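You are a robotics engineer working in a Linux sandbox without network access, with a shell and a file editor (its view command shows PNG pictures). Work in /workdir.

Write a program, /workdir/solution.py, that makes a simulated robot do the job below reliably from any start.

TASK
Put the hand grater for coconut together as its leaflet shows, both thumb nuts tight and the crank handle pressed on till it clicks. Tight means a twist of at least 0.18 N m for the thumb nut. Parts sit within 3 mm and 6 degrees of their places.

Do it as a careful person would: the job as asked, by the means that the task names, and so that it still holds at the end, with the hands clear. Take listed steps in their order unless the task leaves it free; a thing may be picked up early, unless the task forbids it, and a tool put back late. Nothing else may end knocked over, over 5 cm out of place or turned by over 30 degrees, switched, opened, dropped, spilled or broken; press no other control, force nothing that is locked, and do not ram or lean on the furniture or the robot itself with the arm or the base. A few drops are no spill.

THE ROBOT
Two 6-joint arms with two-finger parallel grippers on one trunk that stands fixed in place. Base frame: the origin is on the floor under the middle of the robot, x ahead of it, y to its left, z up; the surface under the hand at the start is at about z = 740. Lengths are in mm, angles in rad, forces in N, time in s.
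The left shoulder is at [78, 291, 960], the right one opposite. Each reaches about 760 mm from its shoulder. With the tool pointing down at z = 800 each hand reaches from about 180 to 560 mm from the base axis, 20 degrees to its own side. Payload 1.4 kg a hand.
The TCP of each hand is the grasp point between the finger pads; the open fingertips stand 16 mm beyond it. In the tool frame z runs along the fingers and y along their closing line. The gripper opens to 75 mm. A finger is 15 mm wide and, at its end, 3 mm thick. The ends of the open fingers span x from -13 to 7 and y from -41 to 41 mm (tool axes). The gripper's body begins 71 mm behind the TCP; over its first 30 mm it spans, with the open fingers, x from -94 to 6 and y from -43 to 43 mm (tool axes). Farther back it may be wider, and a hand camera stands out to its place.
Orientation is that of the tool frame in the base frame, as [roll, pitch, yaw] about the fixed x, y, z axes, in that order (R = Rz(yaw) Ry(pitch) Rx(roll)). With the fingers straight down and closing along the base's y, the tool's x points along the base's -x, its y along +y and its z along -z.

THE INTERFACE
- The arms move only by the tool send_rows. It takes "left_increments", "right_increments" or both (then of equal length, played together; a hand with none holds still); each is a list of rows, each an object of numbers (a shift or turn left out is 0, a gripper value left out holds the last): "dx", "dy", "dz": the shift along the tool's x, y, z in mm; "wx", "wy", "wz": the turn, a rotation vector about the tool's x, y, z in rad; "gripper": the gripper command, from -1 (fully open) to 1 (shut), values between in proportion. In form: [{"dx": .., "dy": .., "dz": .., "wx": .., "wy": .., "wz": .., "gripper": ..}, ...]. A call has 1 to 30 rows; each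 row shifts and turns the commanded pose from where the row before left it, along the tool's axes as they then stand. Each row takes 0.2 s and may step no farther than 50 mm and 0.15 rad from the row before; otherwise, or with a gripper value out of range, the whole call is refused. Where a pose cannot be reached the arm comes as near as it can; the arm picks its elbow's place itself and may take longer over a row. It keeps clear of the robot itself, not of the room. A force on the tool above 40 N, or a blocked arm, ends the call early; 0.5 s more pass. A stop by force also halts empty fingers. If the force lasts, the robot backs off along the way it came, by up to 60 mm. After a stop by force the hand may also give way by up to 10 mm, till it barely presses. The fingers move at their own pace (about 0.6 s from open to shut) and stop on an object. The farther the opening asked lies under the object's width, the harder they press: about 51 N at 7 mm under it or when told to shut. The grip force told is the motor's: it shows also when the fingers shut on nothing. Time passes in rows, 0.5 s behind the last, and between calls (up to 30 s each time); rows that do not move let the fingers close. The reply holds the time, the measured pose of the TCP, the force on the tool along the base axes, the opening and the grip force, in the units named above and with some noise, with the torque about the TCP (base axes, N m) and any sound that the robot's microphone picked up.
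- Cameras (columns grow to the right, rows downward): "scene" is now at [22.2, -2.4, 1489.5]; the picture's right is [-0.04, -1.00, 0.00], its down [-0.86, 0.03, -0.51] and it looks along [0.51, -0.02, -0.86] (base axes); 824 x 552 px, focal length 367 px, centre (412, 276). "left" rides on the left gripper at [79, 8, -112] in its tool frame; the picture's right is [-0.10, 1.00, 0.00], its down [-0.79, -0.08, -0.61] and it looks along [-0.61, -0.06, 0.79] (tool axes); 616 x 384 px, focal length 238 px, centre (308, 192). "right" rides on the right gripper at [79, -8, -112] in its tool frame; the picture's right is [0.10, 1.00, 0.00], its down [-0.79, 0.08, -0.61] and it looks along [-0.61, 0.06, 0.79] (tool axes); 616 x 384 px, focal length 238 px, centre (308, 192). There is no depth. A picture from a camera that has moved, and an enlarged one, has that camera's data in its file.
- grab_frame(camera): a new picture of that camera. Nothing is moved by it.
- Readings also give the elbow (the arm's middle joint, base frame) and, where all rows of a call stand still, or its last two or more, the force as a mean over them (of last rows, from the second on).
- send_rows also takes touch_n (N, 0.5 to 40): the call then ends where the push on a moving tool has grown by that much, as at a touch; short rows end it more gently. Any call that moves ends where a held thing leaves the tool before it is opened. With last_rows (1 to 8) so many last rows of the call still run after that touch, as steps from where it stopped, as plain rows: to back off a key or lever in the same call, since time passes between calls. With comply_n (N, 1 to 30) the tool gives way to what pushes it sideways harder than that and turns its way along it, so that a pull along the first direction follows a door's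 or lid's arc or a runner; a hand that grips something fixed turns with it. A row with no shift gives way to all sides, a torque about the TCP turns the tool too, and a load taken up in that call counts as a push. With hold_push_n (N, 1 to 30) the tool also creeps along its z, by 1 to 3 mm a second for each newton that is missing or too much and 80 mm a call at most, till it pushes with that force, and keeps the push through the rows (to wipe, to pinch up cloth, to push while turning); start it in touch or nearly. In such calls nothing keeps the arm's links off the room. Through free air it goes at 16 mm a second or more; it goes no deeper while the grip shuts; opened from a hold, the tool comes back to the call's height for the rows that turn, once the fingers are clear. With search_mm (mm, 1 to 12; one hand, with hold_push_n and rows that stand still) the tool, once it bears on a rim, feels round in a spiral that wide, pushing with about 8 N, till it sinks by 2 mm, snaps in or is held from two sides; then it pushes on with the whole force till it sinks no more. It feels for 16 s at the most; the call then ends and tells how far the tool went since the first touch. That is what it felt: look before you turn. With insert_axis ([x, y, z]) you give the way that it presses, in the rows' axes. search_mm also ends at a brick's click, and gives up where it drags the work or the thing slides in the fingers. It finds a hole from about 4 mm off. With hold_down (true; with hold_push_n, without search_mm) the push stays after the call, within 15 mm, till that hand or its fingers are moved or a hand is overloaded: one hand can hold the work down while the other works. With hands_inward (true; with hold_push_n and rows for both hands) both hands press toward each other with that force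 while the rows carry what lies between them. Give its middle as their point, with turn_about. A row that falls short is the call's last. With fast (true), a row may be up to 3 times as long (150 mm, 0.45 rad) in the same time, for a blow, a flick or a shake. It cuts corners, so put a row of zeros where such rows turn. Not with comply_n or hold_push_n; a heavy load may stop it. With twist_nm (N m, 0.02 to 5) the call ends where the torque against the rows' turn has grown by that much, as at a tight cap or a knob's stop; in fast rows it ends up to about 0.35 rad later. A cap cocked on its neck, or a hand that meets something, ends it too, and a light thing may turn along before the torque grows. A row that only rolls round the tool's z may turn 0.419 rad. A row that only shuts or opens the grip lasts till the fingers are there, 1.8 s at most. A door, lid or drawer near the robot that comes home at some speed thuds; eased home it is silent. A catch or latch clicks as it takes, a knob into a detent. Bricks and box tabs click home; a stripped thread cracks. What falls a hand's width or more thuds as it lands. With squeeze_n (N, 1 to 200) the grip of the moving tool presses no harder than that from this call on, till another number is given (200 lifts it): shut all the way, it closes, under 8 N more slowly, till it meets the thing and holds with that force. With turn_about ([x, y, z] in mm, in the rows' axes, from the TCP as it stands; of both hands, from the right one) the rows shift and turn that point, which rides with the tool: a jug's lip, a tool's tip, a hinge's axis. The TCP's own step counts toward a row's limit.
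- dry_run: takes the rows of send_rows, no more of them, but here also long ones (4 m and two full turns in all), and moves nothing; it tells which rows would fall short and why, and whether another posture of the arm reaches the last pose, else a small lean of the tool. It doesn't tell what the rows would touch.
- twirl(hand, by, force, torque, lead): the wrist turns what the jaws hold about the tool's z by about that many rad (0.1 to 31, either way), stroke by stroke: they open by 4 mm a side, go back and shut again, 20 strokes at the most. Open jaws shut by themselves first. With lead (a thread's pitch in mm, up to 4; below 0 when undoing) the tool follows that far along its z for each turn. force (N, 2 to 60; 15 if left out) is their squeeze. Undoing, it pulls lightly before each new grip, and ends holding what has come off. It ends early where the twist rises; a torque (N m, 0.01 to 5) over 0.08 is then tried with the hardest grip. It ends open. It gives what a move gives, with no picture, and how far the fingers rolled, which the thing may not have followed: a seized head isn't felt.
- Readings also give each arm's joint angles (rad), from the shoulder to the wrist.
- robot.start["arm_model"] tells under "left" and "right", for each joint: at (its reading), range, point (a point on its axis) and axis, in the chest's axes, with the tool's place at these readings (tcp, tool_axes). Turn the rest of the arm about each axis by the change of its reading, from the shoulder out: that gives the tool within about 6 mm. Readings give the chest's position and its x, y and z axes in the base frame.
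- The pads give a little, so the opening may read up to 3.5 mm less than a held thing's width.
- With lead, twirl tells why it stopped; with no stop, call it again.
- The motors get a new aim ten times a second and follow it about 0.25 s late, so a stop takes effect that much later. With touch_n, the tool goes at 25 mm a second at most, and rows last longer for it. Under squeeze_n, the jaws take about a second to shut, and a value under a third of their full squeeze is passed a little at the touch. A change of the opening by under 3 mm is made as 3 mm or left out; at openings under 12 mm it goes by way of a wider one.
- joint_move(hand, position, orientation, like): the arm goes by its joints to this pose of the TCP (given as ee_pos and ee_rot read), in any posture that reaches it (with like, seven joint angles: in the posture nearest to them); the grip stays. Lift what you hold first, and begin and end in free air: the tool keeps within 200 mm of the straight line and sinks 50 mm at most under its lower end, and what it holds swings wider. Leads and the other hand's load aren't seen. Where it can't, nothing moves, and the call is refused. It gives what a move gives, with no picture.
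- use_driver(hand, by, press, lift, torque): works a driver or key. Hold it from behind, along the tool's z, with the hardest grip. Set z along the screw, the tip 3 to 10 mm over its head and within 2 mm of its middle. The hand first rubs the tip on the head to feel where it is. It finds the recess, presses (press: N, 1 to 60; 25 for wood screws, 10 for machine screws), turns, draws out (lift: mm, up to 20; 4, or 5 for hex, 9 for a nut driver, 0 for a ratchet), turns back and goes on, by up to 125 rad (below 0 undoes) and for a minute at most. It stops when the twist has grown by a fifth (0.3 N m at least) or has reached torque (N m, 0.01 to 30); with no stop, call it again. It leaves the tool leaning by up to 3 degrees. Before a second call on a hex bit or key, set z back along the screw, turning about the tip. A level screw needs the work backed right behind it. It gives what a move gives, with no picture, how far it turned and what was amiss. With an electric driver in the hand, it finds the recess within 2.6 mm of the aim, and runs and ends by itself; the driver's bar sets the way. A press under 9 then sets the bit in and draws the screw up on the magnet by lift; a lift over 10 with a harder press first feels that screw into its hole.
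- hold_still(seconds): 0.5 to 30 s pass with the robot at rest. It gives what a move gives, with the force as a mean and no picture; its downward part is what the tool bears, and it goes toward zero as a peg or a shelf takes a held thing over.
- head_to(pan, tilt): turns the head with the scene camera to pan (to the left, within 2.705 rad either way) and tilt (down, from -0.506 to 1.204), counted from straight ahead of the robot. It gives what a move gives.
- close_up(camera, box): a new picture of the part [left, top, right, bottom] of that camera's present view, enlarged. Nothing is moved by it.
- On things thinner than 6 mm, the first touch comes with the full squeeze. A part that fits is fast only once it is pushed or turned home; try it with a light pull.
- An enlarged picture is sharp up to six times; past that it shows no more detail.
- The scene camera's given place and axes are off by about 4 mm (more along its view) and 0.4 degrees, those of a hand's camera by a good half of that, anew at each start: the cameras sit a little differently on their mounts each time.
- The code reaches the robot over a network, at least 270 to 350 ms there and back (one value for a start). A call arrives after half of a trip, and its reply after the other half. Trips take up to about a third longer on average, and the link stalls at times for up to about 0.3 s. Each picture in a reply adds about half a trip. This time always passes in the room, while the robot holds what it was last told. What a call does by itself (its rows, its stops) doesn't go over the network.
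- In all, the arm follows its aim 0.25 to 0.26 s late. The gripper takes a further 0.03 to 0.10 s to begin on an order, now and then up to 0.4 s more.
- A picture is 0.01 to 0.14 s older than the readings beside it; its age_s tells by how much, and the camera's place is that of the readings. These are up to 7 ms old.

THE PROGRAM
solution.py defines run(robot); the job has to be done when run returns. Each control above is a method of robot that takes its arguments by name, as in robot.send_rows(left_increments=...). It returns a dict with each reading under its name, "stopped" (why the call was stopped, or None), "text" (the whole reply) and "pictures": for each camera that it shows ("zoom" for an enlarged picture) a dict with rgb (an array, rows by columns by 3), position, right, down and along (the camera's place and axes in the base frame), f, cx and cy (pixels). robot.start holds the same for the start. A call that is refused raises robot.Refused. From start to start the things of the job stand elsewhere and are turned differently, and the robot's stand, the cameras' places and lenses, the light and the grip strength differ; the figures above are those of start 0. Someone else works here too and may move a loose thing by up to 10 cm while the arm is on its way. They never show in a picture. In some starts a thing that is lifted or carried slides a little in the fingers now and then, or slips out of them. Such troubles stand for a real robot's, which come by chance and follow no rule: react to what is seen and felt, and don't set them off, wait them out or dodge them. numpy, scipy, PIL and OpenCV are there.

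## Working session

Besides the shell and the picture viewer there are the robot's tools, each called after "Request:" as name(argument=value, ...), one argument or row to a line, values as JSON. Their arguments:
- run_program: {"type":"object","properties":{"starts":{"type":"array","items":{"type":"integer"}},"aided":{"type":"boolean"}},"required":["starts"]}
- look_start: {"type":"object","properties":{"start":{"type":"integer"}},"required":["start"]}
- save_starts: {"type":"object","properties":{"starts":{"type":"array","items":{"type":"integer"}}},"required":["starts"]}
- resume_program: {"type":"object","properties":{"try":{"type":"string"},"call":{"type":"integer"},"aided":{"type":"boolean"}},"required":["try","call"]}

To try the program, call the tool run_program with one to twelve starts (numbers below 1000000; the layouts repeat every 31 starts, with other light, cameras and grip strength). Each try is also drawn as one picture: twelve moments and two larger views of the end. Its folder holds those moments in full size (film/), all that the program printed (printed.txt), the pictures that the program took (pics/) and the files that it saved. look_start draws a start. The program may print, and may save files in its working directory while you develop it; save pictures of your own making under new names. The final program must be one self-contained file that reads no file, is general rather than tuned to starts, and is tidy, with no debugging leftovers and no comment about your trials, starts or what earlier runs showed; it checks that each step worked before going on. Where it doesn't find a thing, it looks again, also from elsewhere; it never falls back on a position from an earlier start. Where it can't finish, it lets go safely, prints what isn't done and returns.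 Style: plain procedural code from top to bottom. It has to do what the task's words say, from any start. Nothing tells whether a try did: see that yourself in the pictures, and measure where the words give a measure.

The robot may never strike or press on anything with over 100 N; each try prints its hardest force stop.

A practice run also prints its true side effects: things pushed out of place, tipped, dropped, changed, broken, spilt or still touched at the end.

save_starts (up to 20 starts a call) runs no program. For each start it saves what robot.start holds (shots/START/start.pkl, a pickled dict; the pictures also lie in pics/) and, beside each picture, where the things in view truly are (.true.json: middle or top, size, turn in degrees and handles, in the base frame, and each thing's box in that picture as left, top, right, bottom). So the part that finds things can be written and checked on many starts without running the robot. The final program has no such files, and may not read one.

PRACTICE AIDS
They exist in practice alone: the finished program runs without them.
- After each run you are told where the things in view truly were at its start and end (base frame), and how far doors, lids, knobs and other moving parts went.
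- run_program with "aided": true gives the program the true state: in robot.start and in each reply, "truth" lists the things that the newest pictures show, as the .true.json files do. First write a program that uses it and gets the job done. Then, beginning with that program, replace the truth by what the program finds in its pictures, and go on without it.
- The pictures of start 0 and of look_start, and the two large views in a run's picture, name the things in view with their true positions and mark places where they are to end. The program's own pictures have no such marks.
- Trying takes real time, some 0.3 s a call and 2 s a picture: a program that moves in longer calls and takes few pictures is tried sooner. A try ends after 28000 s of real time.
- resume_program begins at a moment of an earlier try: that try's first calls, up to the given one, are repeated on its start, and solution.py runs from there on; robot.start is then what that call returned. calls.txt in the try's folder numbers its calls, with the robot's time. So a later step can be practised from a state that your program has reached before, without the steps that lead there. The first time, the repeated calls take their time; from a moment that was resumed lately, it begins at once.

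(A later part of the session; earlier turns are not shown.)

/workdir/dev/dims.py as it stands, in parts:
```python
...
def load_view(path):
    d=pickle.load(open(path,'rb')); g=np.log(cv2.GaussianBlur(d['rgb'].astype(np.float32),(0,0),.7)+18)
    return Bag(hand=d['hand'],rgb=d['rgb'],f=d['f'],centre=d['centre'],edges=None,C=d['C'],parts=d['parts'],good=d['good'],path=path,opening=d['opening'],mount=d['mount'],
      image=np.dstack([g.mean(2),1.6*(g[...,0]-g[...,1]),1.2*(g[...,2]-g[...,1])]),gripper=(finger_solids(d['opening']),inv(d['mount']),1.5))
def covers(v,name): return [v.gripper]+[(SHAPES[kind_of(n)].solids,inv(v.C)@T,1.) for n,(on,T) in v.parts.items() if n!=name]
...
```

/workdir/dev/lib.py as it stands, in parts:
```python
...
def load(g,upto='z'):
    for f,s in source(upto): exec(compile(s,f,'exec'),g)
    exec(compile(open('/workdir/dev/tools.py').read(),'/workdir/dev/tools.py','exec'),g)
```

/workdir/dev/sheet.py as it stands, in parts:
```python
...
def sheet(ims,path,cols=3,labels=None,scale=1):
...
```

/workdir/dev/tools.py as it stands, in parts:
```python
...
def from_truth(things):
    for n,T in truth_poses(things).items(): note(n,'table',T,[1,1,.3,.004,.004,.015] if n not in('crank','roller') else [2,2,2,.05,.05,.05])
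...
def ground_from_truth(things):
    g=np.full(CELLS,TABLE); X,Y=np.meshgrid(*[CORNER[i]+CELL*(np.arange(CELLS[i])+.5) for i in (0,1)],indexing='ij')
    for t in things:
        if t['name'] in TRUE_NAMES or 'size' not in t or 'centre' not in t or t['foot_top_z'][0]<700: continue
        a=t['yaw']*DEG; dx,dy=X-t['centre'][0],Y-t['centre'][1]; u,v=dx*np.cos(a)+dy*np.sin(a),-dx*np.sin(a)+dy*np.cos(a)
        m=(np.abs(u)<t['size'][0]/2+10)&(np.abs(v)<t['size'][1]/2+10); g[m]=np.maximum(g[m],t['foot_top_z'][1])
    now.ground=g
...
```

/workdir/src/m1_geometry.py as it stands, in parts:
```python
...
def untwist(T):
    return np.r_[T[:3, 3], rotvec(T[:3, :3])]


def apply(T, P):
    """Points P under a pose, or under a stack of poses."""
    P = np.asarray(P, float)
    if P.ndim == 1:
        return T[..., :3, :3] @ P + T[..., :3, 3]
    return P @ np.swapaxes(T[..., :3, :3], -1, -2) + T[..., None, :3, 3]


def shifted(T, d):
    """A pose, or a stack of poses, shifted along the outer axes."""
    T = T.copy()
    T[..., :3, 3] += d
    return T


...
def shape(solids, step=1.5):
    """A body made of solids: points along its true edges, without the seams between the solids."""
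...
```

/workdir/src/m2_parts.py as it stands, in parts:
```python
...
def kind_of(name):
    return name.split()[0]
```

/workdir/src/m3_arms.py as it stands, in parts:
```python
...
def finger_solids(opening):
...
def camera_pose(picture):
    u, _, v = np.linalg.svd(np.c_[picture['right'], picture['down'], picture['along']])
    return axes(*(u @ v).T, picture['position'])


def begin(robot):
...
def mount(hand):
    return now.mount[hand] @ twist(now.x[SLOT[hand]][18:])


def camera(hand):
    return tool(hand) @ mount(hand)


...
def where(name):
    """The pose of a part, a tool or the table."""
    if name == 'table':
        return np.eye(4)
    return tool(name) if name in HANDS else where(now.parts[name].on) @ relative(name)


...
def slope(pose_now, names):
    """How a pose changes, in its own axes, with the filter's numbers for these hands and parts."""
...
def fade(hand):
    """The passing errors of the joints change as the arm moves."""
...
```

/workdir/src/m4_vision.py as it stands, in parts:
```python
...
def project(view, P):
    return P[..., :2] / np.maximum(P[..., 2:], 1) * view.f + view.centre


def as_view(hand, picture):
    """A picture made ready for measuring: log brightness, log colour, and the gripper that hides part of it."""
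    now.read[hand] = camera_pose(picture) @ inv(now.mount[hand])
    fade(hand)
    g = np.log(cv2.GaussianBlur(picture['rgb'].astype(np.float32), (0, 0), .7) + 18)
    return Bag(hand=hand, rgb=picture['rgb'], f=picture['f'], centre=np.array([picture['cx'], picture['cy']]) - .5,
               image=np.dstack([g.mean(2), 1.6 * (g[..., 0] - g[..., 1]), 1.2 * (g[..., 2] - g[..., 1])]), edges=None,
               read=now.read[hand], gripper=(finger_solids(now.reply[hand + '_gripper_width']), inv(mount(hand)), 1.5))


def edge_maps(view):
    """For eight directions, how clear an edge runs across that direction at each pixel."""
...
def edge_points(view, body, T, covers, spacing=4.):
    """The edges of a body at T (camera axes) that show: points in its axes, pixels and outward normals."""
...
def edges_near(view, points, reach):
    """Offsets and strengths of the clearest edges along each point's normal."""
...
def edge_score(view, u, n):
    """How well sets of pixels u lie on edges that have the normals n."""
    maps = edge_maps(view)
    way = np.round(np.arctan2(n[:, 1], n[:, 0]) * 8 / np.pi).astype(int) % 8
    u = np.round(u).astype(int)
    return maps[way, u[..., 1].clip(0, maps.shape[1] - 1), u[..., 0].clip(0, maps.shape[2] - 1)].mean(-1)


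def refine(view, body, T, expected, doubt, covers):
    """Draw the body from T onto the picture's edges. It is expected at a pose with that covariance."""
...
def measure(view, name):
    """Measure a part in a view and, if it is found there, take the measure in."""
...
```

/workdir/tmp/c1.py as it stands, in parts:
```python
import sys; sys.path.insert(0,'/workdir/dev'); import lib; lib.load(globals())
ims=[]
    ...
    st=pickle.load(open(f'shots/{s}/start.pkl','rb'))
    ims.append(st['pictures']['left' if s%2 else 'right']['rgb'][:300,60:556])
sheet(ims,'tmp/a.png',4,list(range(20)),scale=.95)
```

View /workdir/tmp/a.png

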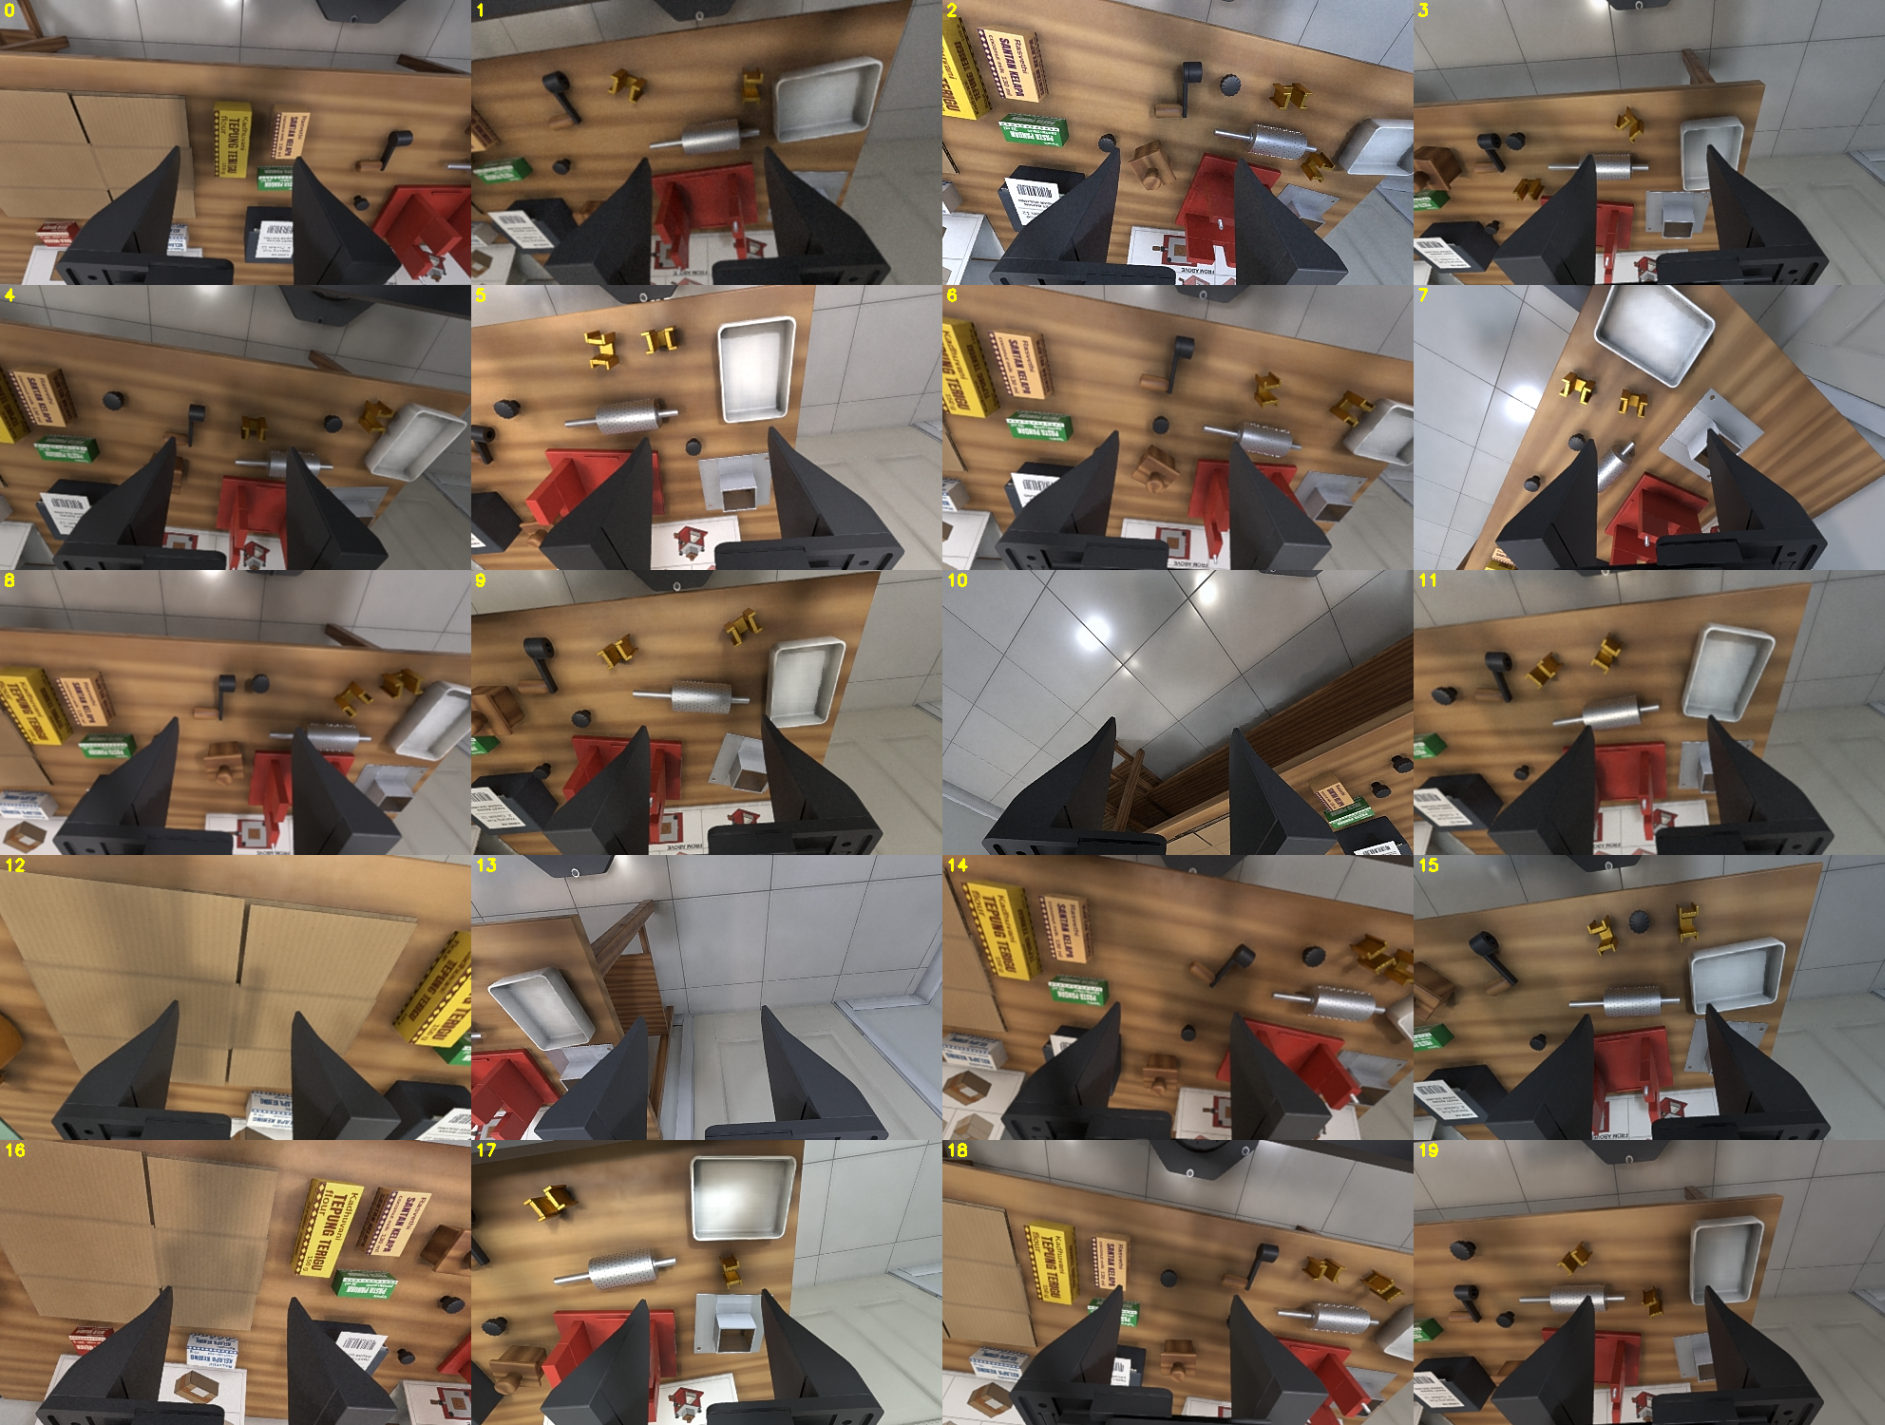

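```bash
cd /workdir; cat > dev/offline.py <<'E'
import sys; sys.path.insert(0,'/workdir/dev'); import lib; lib.load(globals())
import glob
def things_of(s):
    th={}
    for f in glob.glob(f'/workdir/shots/{s}/pics/*.true.json'):
        for t in json.load(open(f))['things']: th[(t['name'],tuple(t.get('centre',())))]=t
    return list(th.values())
class Fake:
    Refused=ValueError
    def __init__(s,k): s.start=pickle.load(open(f'/workdir/shots/{k}/start.pkl','rb'))
def setup(k):
    begin(Fake(k)); th=things_of(k); from_truth(th); ground_from_truth(th)
def label_image(view):
    """paint index per pixel by painter's order; -1 none"""
    lab=np.full(view.rgb.shape[:2],-1,np.int16); items=[]
    for n,p in now.parts.items():
        T=inv(camera(view.hand))@where(n)
        for s in p.shape.solids:
            C=apply(T,s.corners)
            if C[:,2].min()>20: items.append((norm(C.mean(0)),C,PAINTS.index(s.paint)+10*NAMES.index(n)))
    for s in view.gripper[0]: items.append((0,apply(view.gripper[1],s.corners),-2))
    for d,C,k in sorted(items,key=lambda i:-i[0]): cv2.fillConvexPoly(lab,cv2.convexHull(np.int32(np.clip(project(view,C),-5000,5000)*8)),int(k),shift=3)
    return lab
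E
cat > tmp/c2.py <<'E'
exec(open('/workdir/dev/offline.py').read())
data=[]
for s in range(20):
    setup(s)
    for h in HANDS:
        v=as_view(h,now.robot.start['pictures'][h]); good={}
        for n in sorted(now.parts, key=lambda n: (n != 'frame', -np.ptp(now.parts[n].shape.corners, axis=0).prod())):
            f=measure(v,n); good[n]=f and f.good and f.quality>.6
        if sum(map(bool,good.values()))<3: continue
        lab=label_image(v); g=np.log(cv2.GaussianBlur(v.rgb.astype(np.float32),(0,0),.8)+6); c=np.dstack([g[...,0]-g[...,1],g[...,2]-g[...,1],g.mean(2)])
        yy,xx=np.mgrid[:384,:616]; C=camera(h); d=np.dstack([(xx-v.centre[0])/v.f,(yy-v.centre[1])/v.f,np.ones_like(xx)])@C[:3,:3].T
        P=C[:3,3]+d*((TABLE-C[2,3])/np.minimum(d[...,2:],-1e-3))
        hull=cv2.convexHull(np.float32([where(n)[:2,3] for n in now.parts])); m=np.zeros((1000,1400),np.uint8); cv2.fillConvexPoly(m,np.int32(hull+(0,700)),1)
        tab=(m[np.clip(P[...,1]+700,0,999).astype(int),np.clip(P[...,0],0,1399).astype(int)]>0)&(cv2.erode(np.uint8(lab==-1),np.ones((5,5)))>0)&(yy<280)
        e={'table':c[tab]}
        for i,n in enumerate(NAMES):
            if good.get(n):
                for k in range(5):
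                    mm=cv2.erode(np.uint8(lab==10*i+k),np.ones((3,3)))>0; mm[280:]=0
                    if mm.sum()>10: e[kind_of(n)+' '+PAINTS[k]]=c[mm]
        data.append((s,h,e))
pickle.dump(data,open('tmp/col.pkl','wb'))
keys=sorted({k for _,_,e in data for k in e})
print('table medians'); T=np.array([np.median(e['table'],0) for _,_,e in data if len(e['table'])>100]); print(T.min(0),np.median(T,0),T.max(0),T.std(0))
for k in keys:
    M=np.array([np.median(e[k],0) for _,_,e in data if k in e]); R=np.concatenate([e[k][np.random.randint(len(e[k]),size=300)]-np.median(e['table'],0) for _,_,e in data if k in e and len(e['table'])>100])
    print(f'{k:14s}',len(M),'med',np.median(M,0),'sd',M.std(0),'| rel table 5/50/95',*np.percentile(R,[5,50,95],axis=0))
ims=[]
cols=[(255,0,0),(255,255,0),(0,255,0),(0,255,255),(255,0,255),(120,120,255),(255,255,255),(255,150,0),(0,120,0),(150,150,150)]
for rel_ in (0,1):
    im=np.zeros((700,800,3),np.uint8)
    for j,k in enumerate(keys):
        cv2.putText(im,k,(620,20+20*j),0,.5,cols[j])
        for _,_,e in data:
            if k in e and len(e['table'])>100:
                c=e[k][np.random.randint(len(e[k]),size=80)]-(np.median(e['table'],0)-np.median(T,0))*rel_
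                im[np.clip(150-c[:,1]*300,0,699).astype(int),np.clip(100+c[:,0]*400,0,799).astype(int)]=cols[j]
    ims.append(cv2.dilate(im,np.ones((2,2))))
sheet(ims,'tmp/a.png',2)
E
time python tmp/c2.py
```

```text
table medians
[ 0.02 -0.4   4.33] [ 0.27 -0.35  4.63] [ 0.32 -0.07  4.95] [0.07 0.08 0.15]
block brass    34 med [ 0.43 -1.04  3.94] sd [0.08 0.16 0.27] | rel table 5/50/95 [-0.07 -1.3  -1.29] [ 0.17 -0.7  -0.68] [ 0.37 -0.26  0.26]
crank black    36 med [ 0.1  -0.04  3.78] sd [0.06 0.06 0.16] | rel table 5/50/95 [-0.28 -0.03 -1.58] [-0.16  0.3  -0.82] [ 0.09  0.42 -0.24]
crank wood     35 med [ 0.32 -0.35  4.5 ] sd [0.04 0.04 0.15] | rel table 5/50/95 [-0.   -0.26 -0.64] [ 0.05 -0.01 -0.13] [0.28 0.13 0.15]
frame red      38 med [ 0.92 -0.15  4.05] sd [0.06 0.05 0.17] | rel table 5/50/95 [ 0.38 -0.07 -1.06] [ 0.68  0.18 -0.56] [ 0.96  0.27 -0.19]
frame steel    17 med [0.04 0.03 5.06] sd [0.05 0.03 0.29] | rel table 5/50/95 [-0.3   0.09 -0.52] [-0.19  0.35  0.4 ] [0.12 0.42 0.77]
hopper steel   35 med [0.   0.02 4.85] sd [0.03 0.03 0.15] | rel table 5/50/95 [-0.3   0.09 -0.54] [-0.26  0.36  0.2 ] [-0.02  0.42  0.44]
nut black      35 med [ 0.07 -0.04  3.91] sd [0.06 0.05 0.18] | rel table 5/50/95 [-0.28 -0.03 -1.47] [-0.19  0.31 -0.7 ] [ 0.07  0.4  -0.28]
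pan steel      32 med [ 0.01 -0.01  5.04] sd [0.03 0.04 0.17] | rel table 5/50/95 [-0.3   0.06 -0.29] [-0.26  0.33  0.4 ] [-0.02  0.37  0.73]
pusher wood    31 med [ 0.36 -0.38  4.29] sd [0.04 0.05 0.19] | rel table 5/50/95 [ 0.01 -0.33 -0.94] [ 0.09 -0.05 -0.34] [0.34 0.11 0.14]
roller steel   37 med [ 0.04 -0.    4.79] sd [0.03 0.03 0.15] | rel table 5/50/95 [-0.3   0.05 -0.39] [-0.21  0.33  0.14] [0.   0.41 0.8 ]
table          39 med [ 0.27 -0.35  4.63] sd [0.07 0.08 0.15] | rel table 5/50/95 [-0.04 -0.06 -0.37] [-0.  0.  0.] [0.05 0.07 0.24]Traceback (most recent call last):
  File "/workdir/tmp/c2.py", line 33, in <module>
    cv2.putText(im,k,(620,20+20*j),0,.5,cols[j])
                                        ~~~~^^^
IndexError: list index out of range

real	0m11.776s
user	0m21.590s
sys	0m0.284s
```

View /workdir/tmp/a.png

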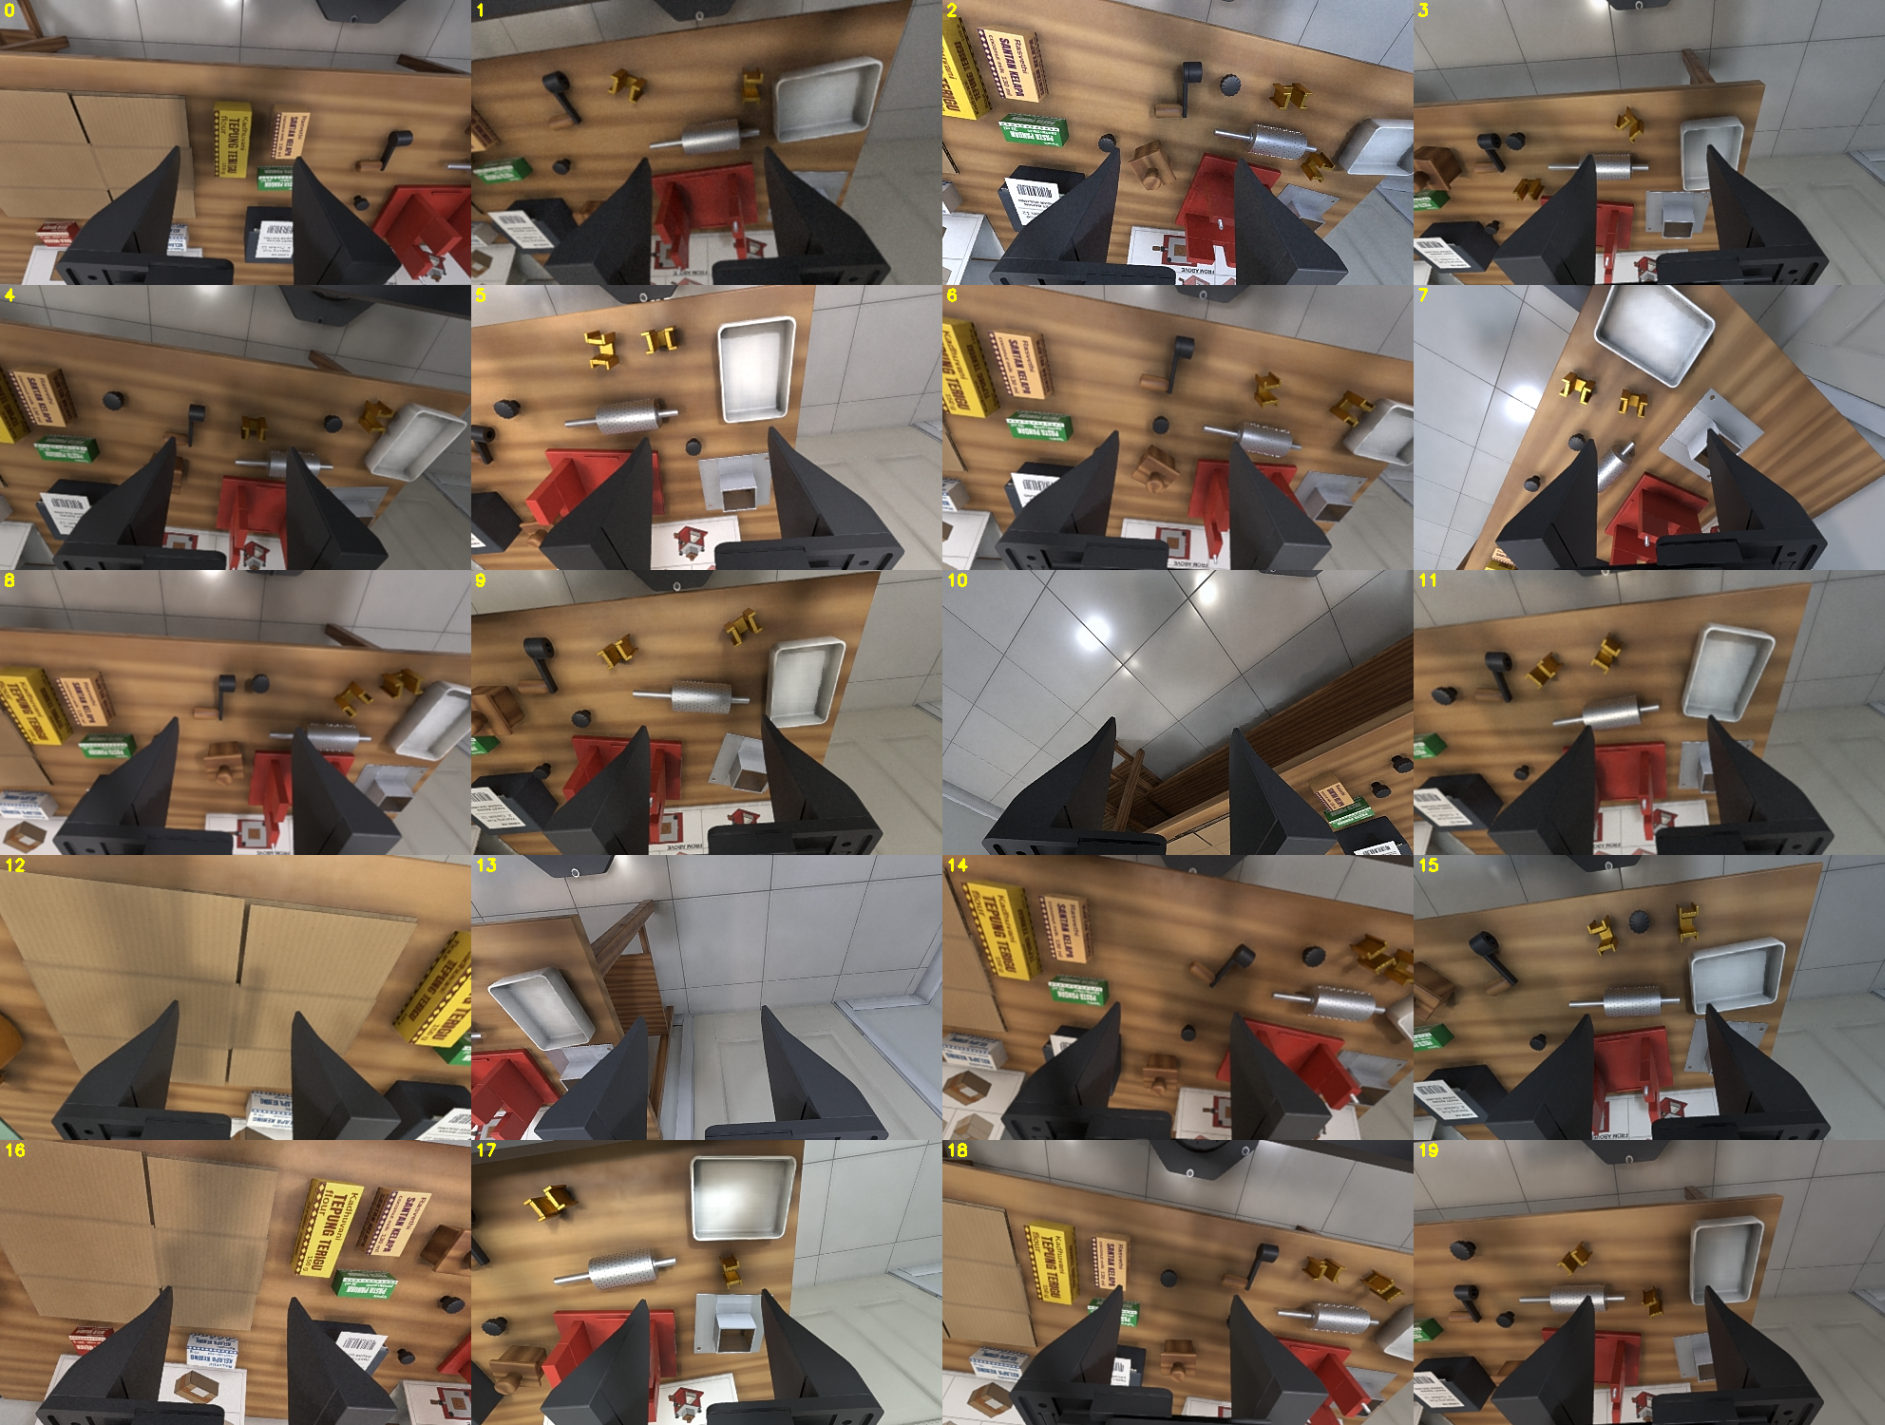

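```bash
cd /workdir; python - <<'E'
p='src/m4_vision.py'; s=open(p).read()
s=s.replace('''def as_view(hand, picture):
    """A picture made ready for measuring: log brightness, log colour, and the gripper that hides part of it."""
    now.read[hand] = camera_pose(picture) @ inv(now.mount[hand])
    fade(hand)
    g = np.log(cv2.GaussianBlur(picture['rgb'].astype(np.float32), (0, 0), .7) + 18)
    return Bag(hand=hand, rgb=picture['rgb'], f=picture['f'], centre=np.array([picture['cx'], picture['cy']]) - .5,
               image=np.dstack([g.mean(2), 1.6 * (g[..., 0] - g[..., 1]), 1.2 * (g[..., 2] - g[..., 1])]), edges=None,
               read=now.read[hand], gripper=(finger_solids(now.reply[hand + '_gripper_width']), inv(mount(hand)), 1.5))
''','''def paint_maps(rgb):
    """For each paint, the pixels that may show it."""
    r, g, b = np.moveaxis(np.log(cv2.GaussianBlur(rgb.astype(np.float32), (0, 0), .9) + 6), 2, 0)
    rosy, warm, light = r + b - 2 * g, r - b, (r + g + b) / 3
    plain = np.abs(rosy) < .26
    return np.array([(rosy > .22) & (r - g > .35), (rosy < -.24) & (warm > .75), (warm < .45) & plain & (light < 4.45),
                     (warm < .42) & plain & (light > 3.7), (warm > .42) & plain])


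def as_view(hand, picture):
    """A picture made ready for measuring: log brightness, log colour, and the gripper that hides part of it."""
    now.read[hand] = camera_pose(picture) @ inv(now.mount[hand])
    fade(hand)
    g = np.log(cv2.GaussianBlur(picture['rgb'].astype(np.float32), (0, 0), .7) + 18)
    return Bag(hand=hand, rgb=picture['rgb'], f=picture['f'], centre=np.array([picture['cx'], picture['cy']]) - .5,
               image=np.dstack([g.mean(2), 1.6 * (g[..., 0] - g[..., 1]), 1.2 * (g[..., 2] - g[..., 1])]), edges=None,
               paints=paint_maps(picture['rgb']), read=now.read[hand],
               gripper=(finger_solids(now.reply[hand + '_gripper_width']), inv(mount(hand)), 1.5))


def pixels(maps, layer, u):
    u = np.round(u).astype(int)
    return maps[layer, u[..., 1].clip(0, maps.shape[1] - 1), u[..., 0].clip(0, maps.shape[2] - 1)]
''')
s=s.replace('''    maps = edge_maps(view)
    way = np.round(np.arctan2(n[:, 1], n[:, 0]) * 8 / np.pi).astype(int) % 8
    u = np.round(u).astype(int)
    return maps[way, u[..., 1].clip(0, maps.shape[1] - 1), u[..., 0].clip(0, maps.shape[2] - 1)].mean(-1)
''','''    return pixels(edge_maps(view), np.round(np.arctan2(n[:, 1], n[:, 0]) * 8 / np.pi).astype(int) % 8, u).mean(-1)
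''')
open(p,'w').write(s)
E
sed -i "s/gripper=(finger_solids(d\['opening'\])/paints=paint_maps(d['rgb']),gripper=(finger_solids(d['opening'])/" dev/dims.py
cat > tmp/c3.py <<'E'
exec(open('/workdir/dev/dims.py').read())
import collections
data=pickle.load(open('tmp/col.pkl','rb')); D=collections.defaultdict(list)
for s,h,e in data:
    for k,c in e.items():
        if len(c)<20: continue
        rg,bg,light=c.T; rosy,warm=rg+bg,rg-bg; plain=np.abs(rosy)<.26
        D[k].append(np.mean([(rosy > .22) & (rg > .35), (rosy < -.24) & (warm > .75), (warm < .45) & plain & (light < 4.45),(warm < .42) & plain & (light > 3.7), (warm > .42) & plain],1))
print(PAINTS)
for k,v in sorted(D.items()): print(f'{k:14s}','mean',np.mean(v,0),'min',np.min(v,0))
# inside / outside paint shares on run views
for run,ns in (('008',(5,18,32,37,40,44,48,50,52,60,66,87,93,96,110,131,141,144)),('010',(5,12,17,19))):
  for n in ns:
    v=load_view(f'runs/{run}_start0/ov/{n:04d}.pkl'); out=[]
    for name,(on,T) in v.parts.items():
        if not v.good.get(name): continue
        T=inv(v.C)@T; f=refine(v,SHAPES[kind_of(name)],T,T,np.diag(np.r_[[.5]*3,[.005]*3]**2),covers(v,name))
        if not f: continue
        p=f.points; k=p.rim; w=2+v.f/300
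        ins=pixels(v.paints,p.paint,p.u-w*p.n)[k]; ou=pixels(v.paints,p.paint,p.u+w*p.n)[k]
        out.append(f'{name[:3]}{name[-1] if " " in name else ""} {f.count}/q{f.quality:.2f}/r{f.hits[k].mean():.2f}/i{ins.mean():.2f}/o{ou.mean():.2f}')
    print(n,*out)
E
python tmp/c3.py
```

```text
('red', 'brass', 'black', 'steel', 'wood')
block brass    mean [0.   0.94 0.   0.   0.03] min [0.   0.36 0.   0.   0.  ]
crank black    mean [0.   0.   0.82 0.57 0.17] min [0.   0.   0.53 0.12 0.  ]
crank wood     mean [0.   0.   0.01 0.03 0.97] min [0.   0.   0.   0.   0.68]
frame red      mean [0.98 0.   0.01 0.01 0.01] min [0.86 0.   0.   0.   0.  ]
frame steel    mean [0.01 0.   0.   0.95 0.  ] min [0.   0.   0.   0.83 0.  ]
hopper steel   mean [0.   0.   0.12 0.98 0.02] min [0.   0.   0.   0.89 0.  ]
nut black      mean [0.   0.   0.8  0.67 0.18] min [0.   0.   0.49 0.39 0.  ]
pan steel      mean [0.   0.   0.07 0.99 0.01] min [0.  0.  0.  0.9 0. ]
pusher wood    mean [0.   0.   0.03 0.03 0.97] min [0.   0.   0.   0.   0.62]
roller steel   mean [0.   0.   0.16 0.93 0.07] min [0.   0.   0.   0.85 0.  ]
table          mean [0.   0.   0.01 0.09 0.91] min [0.   0.   0.   0.   0.21]
5 pan 578/q0.75/r0.75/i0.92/o0.43 blo1 332/q0.69/r0.65/i0.88/o0.31 hop 145/q0.83/r0.84/i0.92/o0.08
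18 fra 407/q0.77/r0.77/i0.97/o0.45 pan 497/q0.71/r0.73/i1.00/o0.58 rol 91/q0.76/r0.76/i0.48/o0.25 pus 159/q0.70/r0.68/i0.99/o0.89
32 fra 352/q0.75/r0.72/i1.00/o0.20 pan 274/q0.66/r0.80/i0.91/o0.28 rol 144/q0.81/r0.81/i0.75/o0.42 pus 120/q0.74/r0.74/i0.94/o0.66
37 fra 425/q0.76/r0.76/i0.97/o0.16 pan 241/q0.58/r0.55/i0.62/o0.58 rol 132/q0.80/r0.80/i0.72/o0.45 pus 167/q0.76/r0.76/i0.98/o0.69
40 fra 400/q0.74/r0.80/i1.00/o0.21 blo2 53/q0.74/r0.78/i0.92/o0.17 rol 174/q0.73/r0.72/i0.65/o0.30 hop 26/q0.72/r0.75/i1.00/o0.53 pus 203/q0.63/r0.66/i0.88/o0.76
44 fra 438/q0.68/r0.77/i1.00/o0.26 pan 51/q0.76/r0.71/i1.00/o1.00 rol 193/q0.74/r0.72/i0.36/o0.55
48 fra 588/q0.67/r0.70/i0.98/o0.29 pan 51/q0.78/r0.76/i1.00/o1.00 rol 197/q0.71/r0.70/i0.59/o0.33 pus 61/q0.75/r0.74/i0.73/o0.75
50 blo1 442/q0.76/r0.78/i0.99/o0.38 blo2 117/q0.70/r0.59/i0.76/o0.14
52 blo1 377/q0.76/r0.82/i0.91/o0.21 blo2 72/q0.78/r0.80/i1.00/o0.18
60 blo1 238/q0.78/r0.79/i0.72/o0.37 blo2 17/q0.78/r0.82/i1.00/o0.00
66 fra 550/q0.72/r0.77/i1.00/o0.13 pan 85/q0.68/r0.61/i1.00/o1.00 blo1 232/q0.72/r0.73/i0.72/o0.31 hop 78/q0.75/r0.79/i1.00/o0.00
87 fra 472/q0.70/r0.72/i0.99/o0.21 pan 70/q0.66/r0.55/i1.00/o1.00 blo1 241/q0.78/r0.75/i0.88/o0.41
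93 fra 405/q0.74/r0.75/i1.00/o0.22 pan 69/q0.67/r0.60/i1.00/o1.00 blo1 224/q0.79/r0.77/i0.88/o0.42
96 fra 600/q0.74/r0.75/i0.98/o0.20 pan 240/q0.61/r0.49/i0.77/o0.73 blo1 222/q0.45/r0.48/i0.00/o0.00 hop 91/q0.80/r0.72/i1.00/o0.42
110 fra 511/q0.77/r0.81/i1.00/o0.24 blo2 291/q0.79/r0.79/i0.92/o0.53 hop 117/q0.81/r0.83/i0.97/o0.10 nut1 70/q0.70/r0.72/i0.57/o0.08 nut2 52/q0.75/r0.75/i0.62/o0.05
131 fra 528/q0.76/r0.78/i1.00/o0.14 pan 258/q0.53/r0.48/i0.98/o0.71 blo2 231/q0.80/r0.82/i0.87/o0.51 hop 110/q0.84/r0.84/i0.93/o0.07 nut1 71/q0.69/r0.72/i0.51/o0.05 nut2 23/q0.86/r0.86/i1.00/o0.00
141 fra 589/q0.72/r0.71/i0.95/o0.18 pan 232/q0.55/r0.51/i0.95/o0.68 blo2 57/q0.77/r0.83/i0.58/o0.27 hop 260/q0.79/r0.80/i0.94/o0.25 nut1 36/q0.74/r0.80/i0.28/o0.03
144 fra 596/q0.74/r0.74/i0.99/o0.17 pan 229/q0.55/r0.53/i0.95/o0.74 blo2 109/q0.81/r0.84/i0.71/o0.14 hop 166/q0.78/r0.80/i0.98/o0.21 nut1 80/q0.73/r0.75/i0.57/o0.02
5 pan 581/q0.74/r0.73/i0.92/o0.42 blo1 332/q0.68/r0.64/i0.89/o0.29 hop 142/q0.84/r0.84/i0.91/o0.09
12 pan 521/q0.71/r0.65/i0.99/o0.64 blo1 30/q0.79/r0.81/i1.00/o0.00 hop 78/q0.83/r0.83/i0.95/o0.05
17 fra 389/q0.77/r0.79/i1.00/o0.46 pan 495/q0.71/r0.74/i0.97/o0.56 rol 99/q0.79/r0.79/i0.51/o0.18 pus 173/q0.71/r0.70/i0.99/o0.89
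19 fra 315/q0.76/r0.79/i1.00/o0.39 rol 128/q0.80/r0.80/i0.58/o0.19 pus 88/q0.77/r0.77/i0.96/o0.88 cra 29/q0.80/r0.84/i0.40/o0.20
```

```bash
cd /workdir; cat > tmp/c4.py <<'E'
exec(open('/workdir/dev/dims.py').read())
import collections
rng=np.random.default_rng(0); R=collections.defaultdict(list)
def scores(v,name,T,cov):
    p=edge_points(v,SHAPES[kind_of(name)],T,cov)
    if len(p.u)<12: return None
    o,s=edges_near(v,p,3); peak=.06*np.sqrt(s/(1-s+1e-9)); out=[]
    for th,w in ((.06,.9),(.1,.9),(.15,.9),(.1,.6)):
        out.append((peak**2/(peak**2+th**2)*np.exp(-.5*(o/w)**2)).max(1).mean())
    out.append(edge_score(v,p.u,p.n))
    k=p.rim; w=2.5+v.f/250; out.append(pixels(v.paints,p.paint,p.u-w*p.n)[k].mean() if k.any() else 0)
    return out
for f in sorted(glob.glob('runs/008_start0/ov/*.pkl'))[::2]+sorted(glob.glob('runs/010_start0/ov/*.pkl'))[:-1]:
    v=load_view(f); n=int(f[-8:-4])
    for name,(on,T) in v.parts.items():
        if not v.good.get(name) or ('008' in f and ((name=='pan' and n>34) or (name=='block 1' and n>93))): continue
        T=inv(v.C)@T; b=SHAPES[kind_of(name)]; cov=covers(v,name); D=np.diag(np.r_[[1.5]*3,[.02]*3]**2)
        t=refine(v,b,T,T,D,cov)
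        if not t or t.count<30: continue
        s=scores(v,name,t.T,cov)
        if s: R[kind_of(name),1].append([t.quality]+s)
        for k in range(3):
            a=rng.uniform(0,7); S=inv(v.C)@shifted(v.C@T,np.array([np.cos(a),np.sin(a),0])*rng.uniform(6,25)); u=refine(v,b,S,S,D,cov)
            if u and u.count>=30 and np.abs(u.points.slope@untwist(inv(u.T)@t.T)).mean()>3:
                s=scores(v,name,u.T,cov)
                if s: R[kind_of(name),0].append([u.quality]+s)
for kind in SHAPES:
    a,b=np.array(R[kind,1]),np.array(R[kind,0])
    if len(a) and len(b): print(kind,len(a),len(b),'\n  true min',a.min(0),'p10',np.percentile(a,10,axis=0),'\n  fals max',b.max(0),'p90',np.percentile(b,90,axis=0))
E
time python tmp/c4.py
```

```text
frame 22 62 
  true min [0.68 0.6  0.54 0.47 0.42 0.54 0.95] p10 [0.72 0.62 0.58 0.52 0.44 0.58 0.97] 
  fals max [0.58 0.46 0.39 0.33 0.32 0.42 0.97] p90 [0.55 0.38 0.33 0.28 0.24 0.37 0.78]
pan 12 35 
  true min [0.66 0.57 0.47 0.38 0.37 0.49 0.89] p10 [0.66 0.57 0.48 0.39 0.38 0.49 0.92] 
  fals max [0.66 0.56 0.49 0.43 0.43 0.55 1.  ] p90 [0.63 0.52 0.43 0.38 0.38 0.44 0.96]
block 26 74 
  true min [0.68 0.6  0.56 0.51 0.44 0.5  0.33] p10 [0.7  0.64 0.6  0.55 0.48 0.52 0.75] 
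  fals max [0.68 0.57 0.54 0.5  0.4  0.58 0.77] p90 [0.58 0.45 0.39 0.35 0.31 0.41 0.72]
roller 12 36 
  true min [0.61 0.46 0.41 0.34 0.29 0.45 0.29] p10 [0.66 0.59 0.53 0.46 0.43 0.47 0.31] 
  fals max [0.68 0.6  0.52 0.45 0.45 0.49 0.9 ] p90 [0.63 0.47 0.37 0.28 0.29 0.35 0.72]
hopper 19 46 
  true min [0.74 0.62 0.55 0.48 0.4  0.55 0.91] p10 [0.76 0.64 0.56 0.49 0.43 0.58 0.93] 
  fals max [0.78 0.71 0.69 0.66 0.5  0.71 1.  ] p90 [0.59 0.45 0.4  0.35 0.34 0.43 1.  ]
nut 9 21 
  true min [0.73 0.63 0.6  0.56 0.44 0.58 0.45] p10 [0.74 0.64 0.61 0.56 0.45 0.58 0.52] 
  fals max [0.58 0.38 0.3  0.24 0.23 0.29 0.73] p90 [0.56 0.37 0.29 0.22 0.21 0.27 0.66]
crank 3 5 
  true min [0.75 0.79 0.74 0.67 0.64 0.61 0.81] p10 [0.76 0.79 0.74 0.67 0.64 0.61 0.81] 
  fals max [0.52 0.43 0.37 0.32 0.31 0.32 0.67] p90 [0.48 0.38 0.33 0.28 0.27 0.31 0.67]
pusher 9 26 
  true min [0.71 0.57 0.49 0.41 0.39 0.45 0.95] p10 [0.72 0.58 0.5  0.41 0.39 0.45 0.95] 
  fals max [0.62 0.37 0.27 0.21 0.22 0.28 1.  ] p90 [0.51 0.34 0.26 0.2  0.2  0.26 1.  ]
real	0m8.317s
user	0m8.424s
sys	0m0.068s
```

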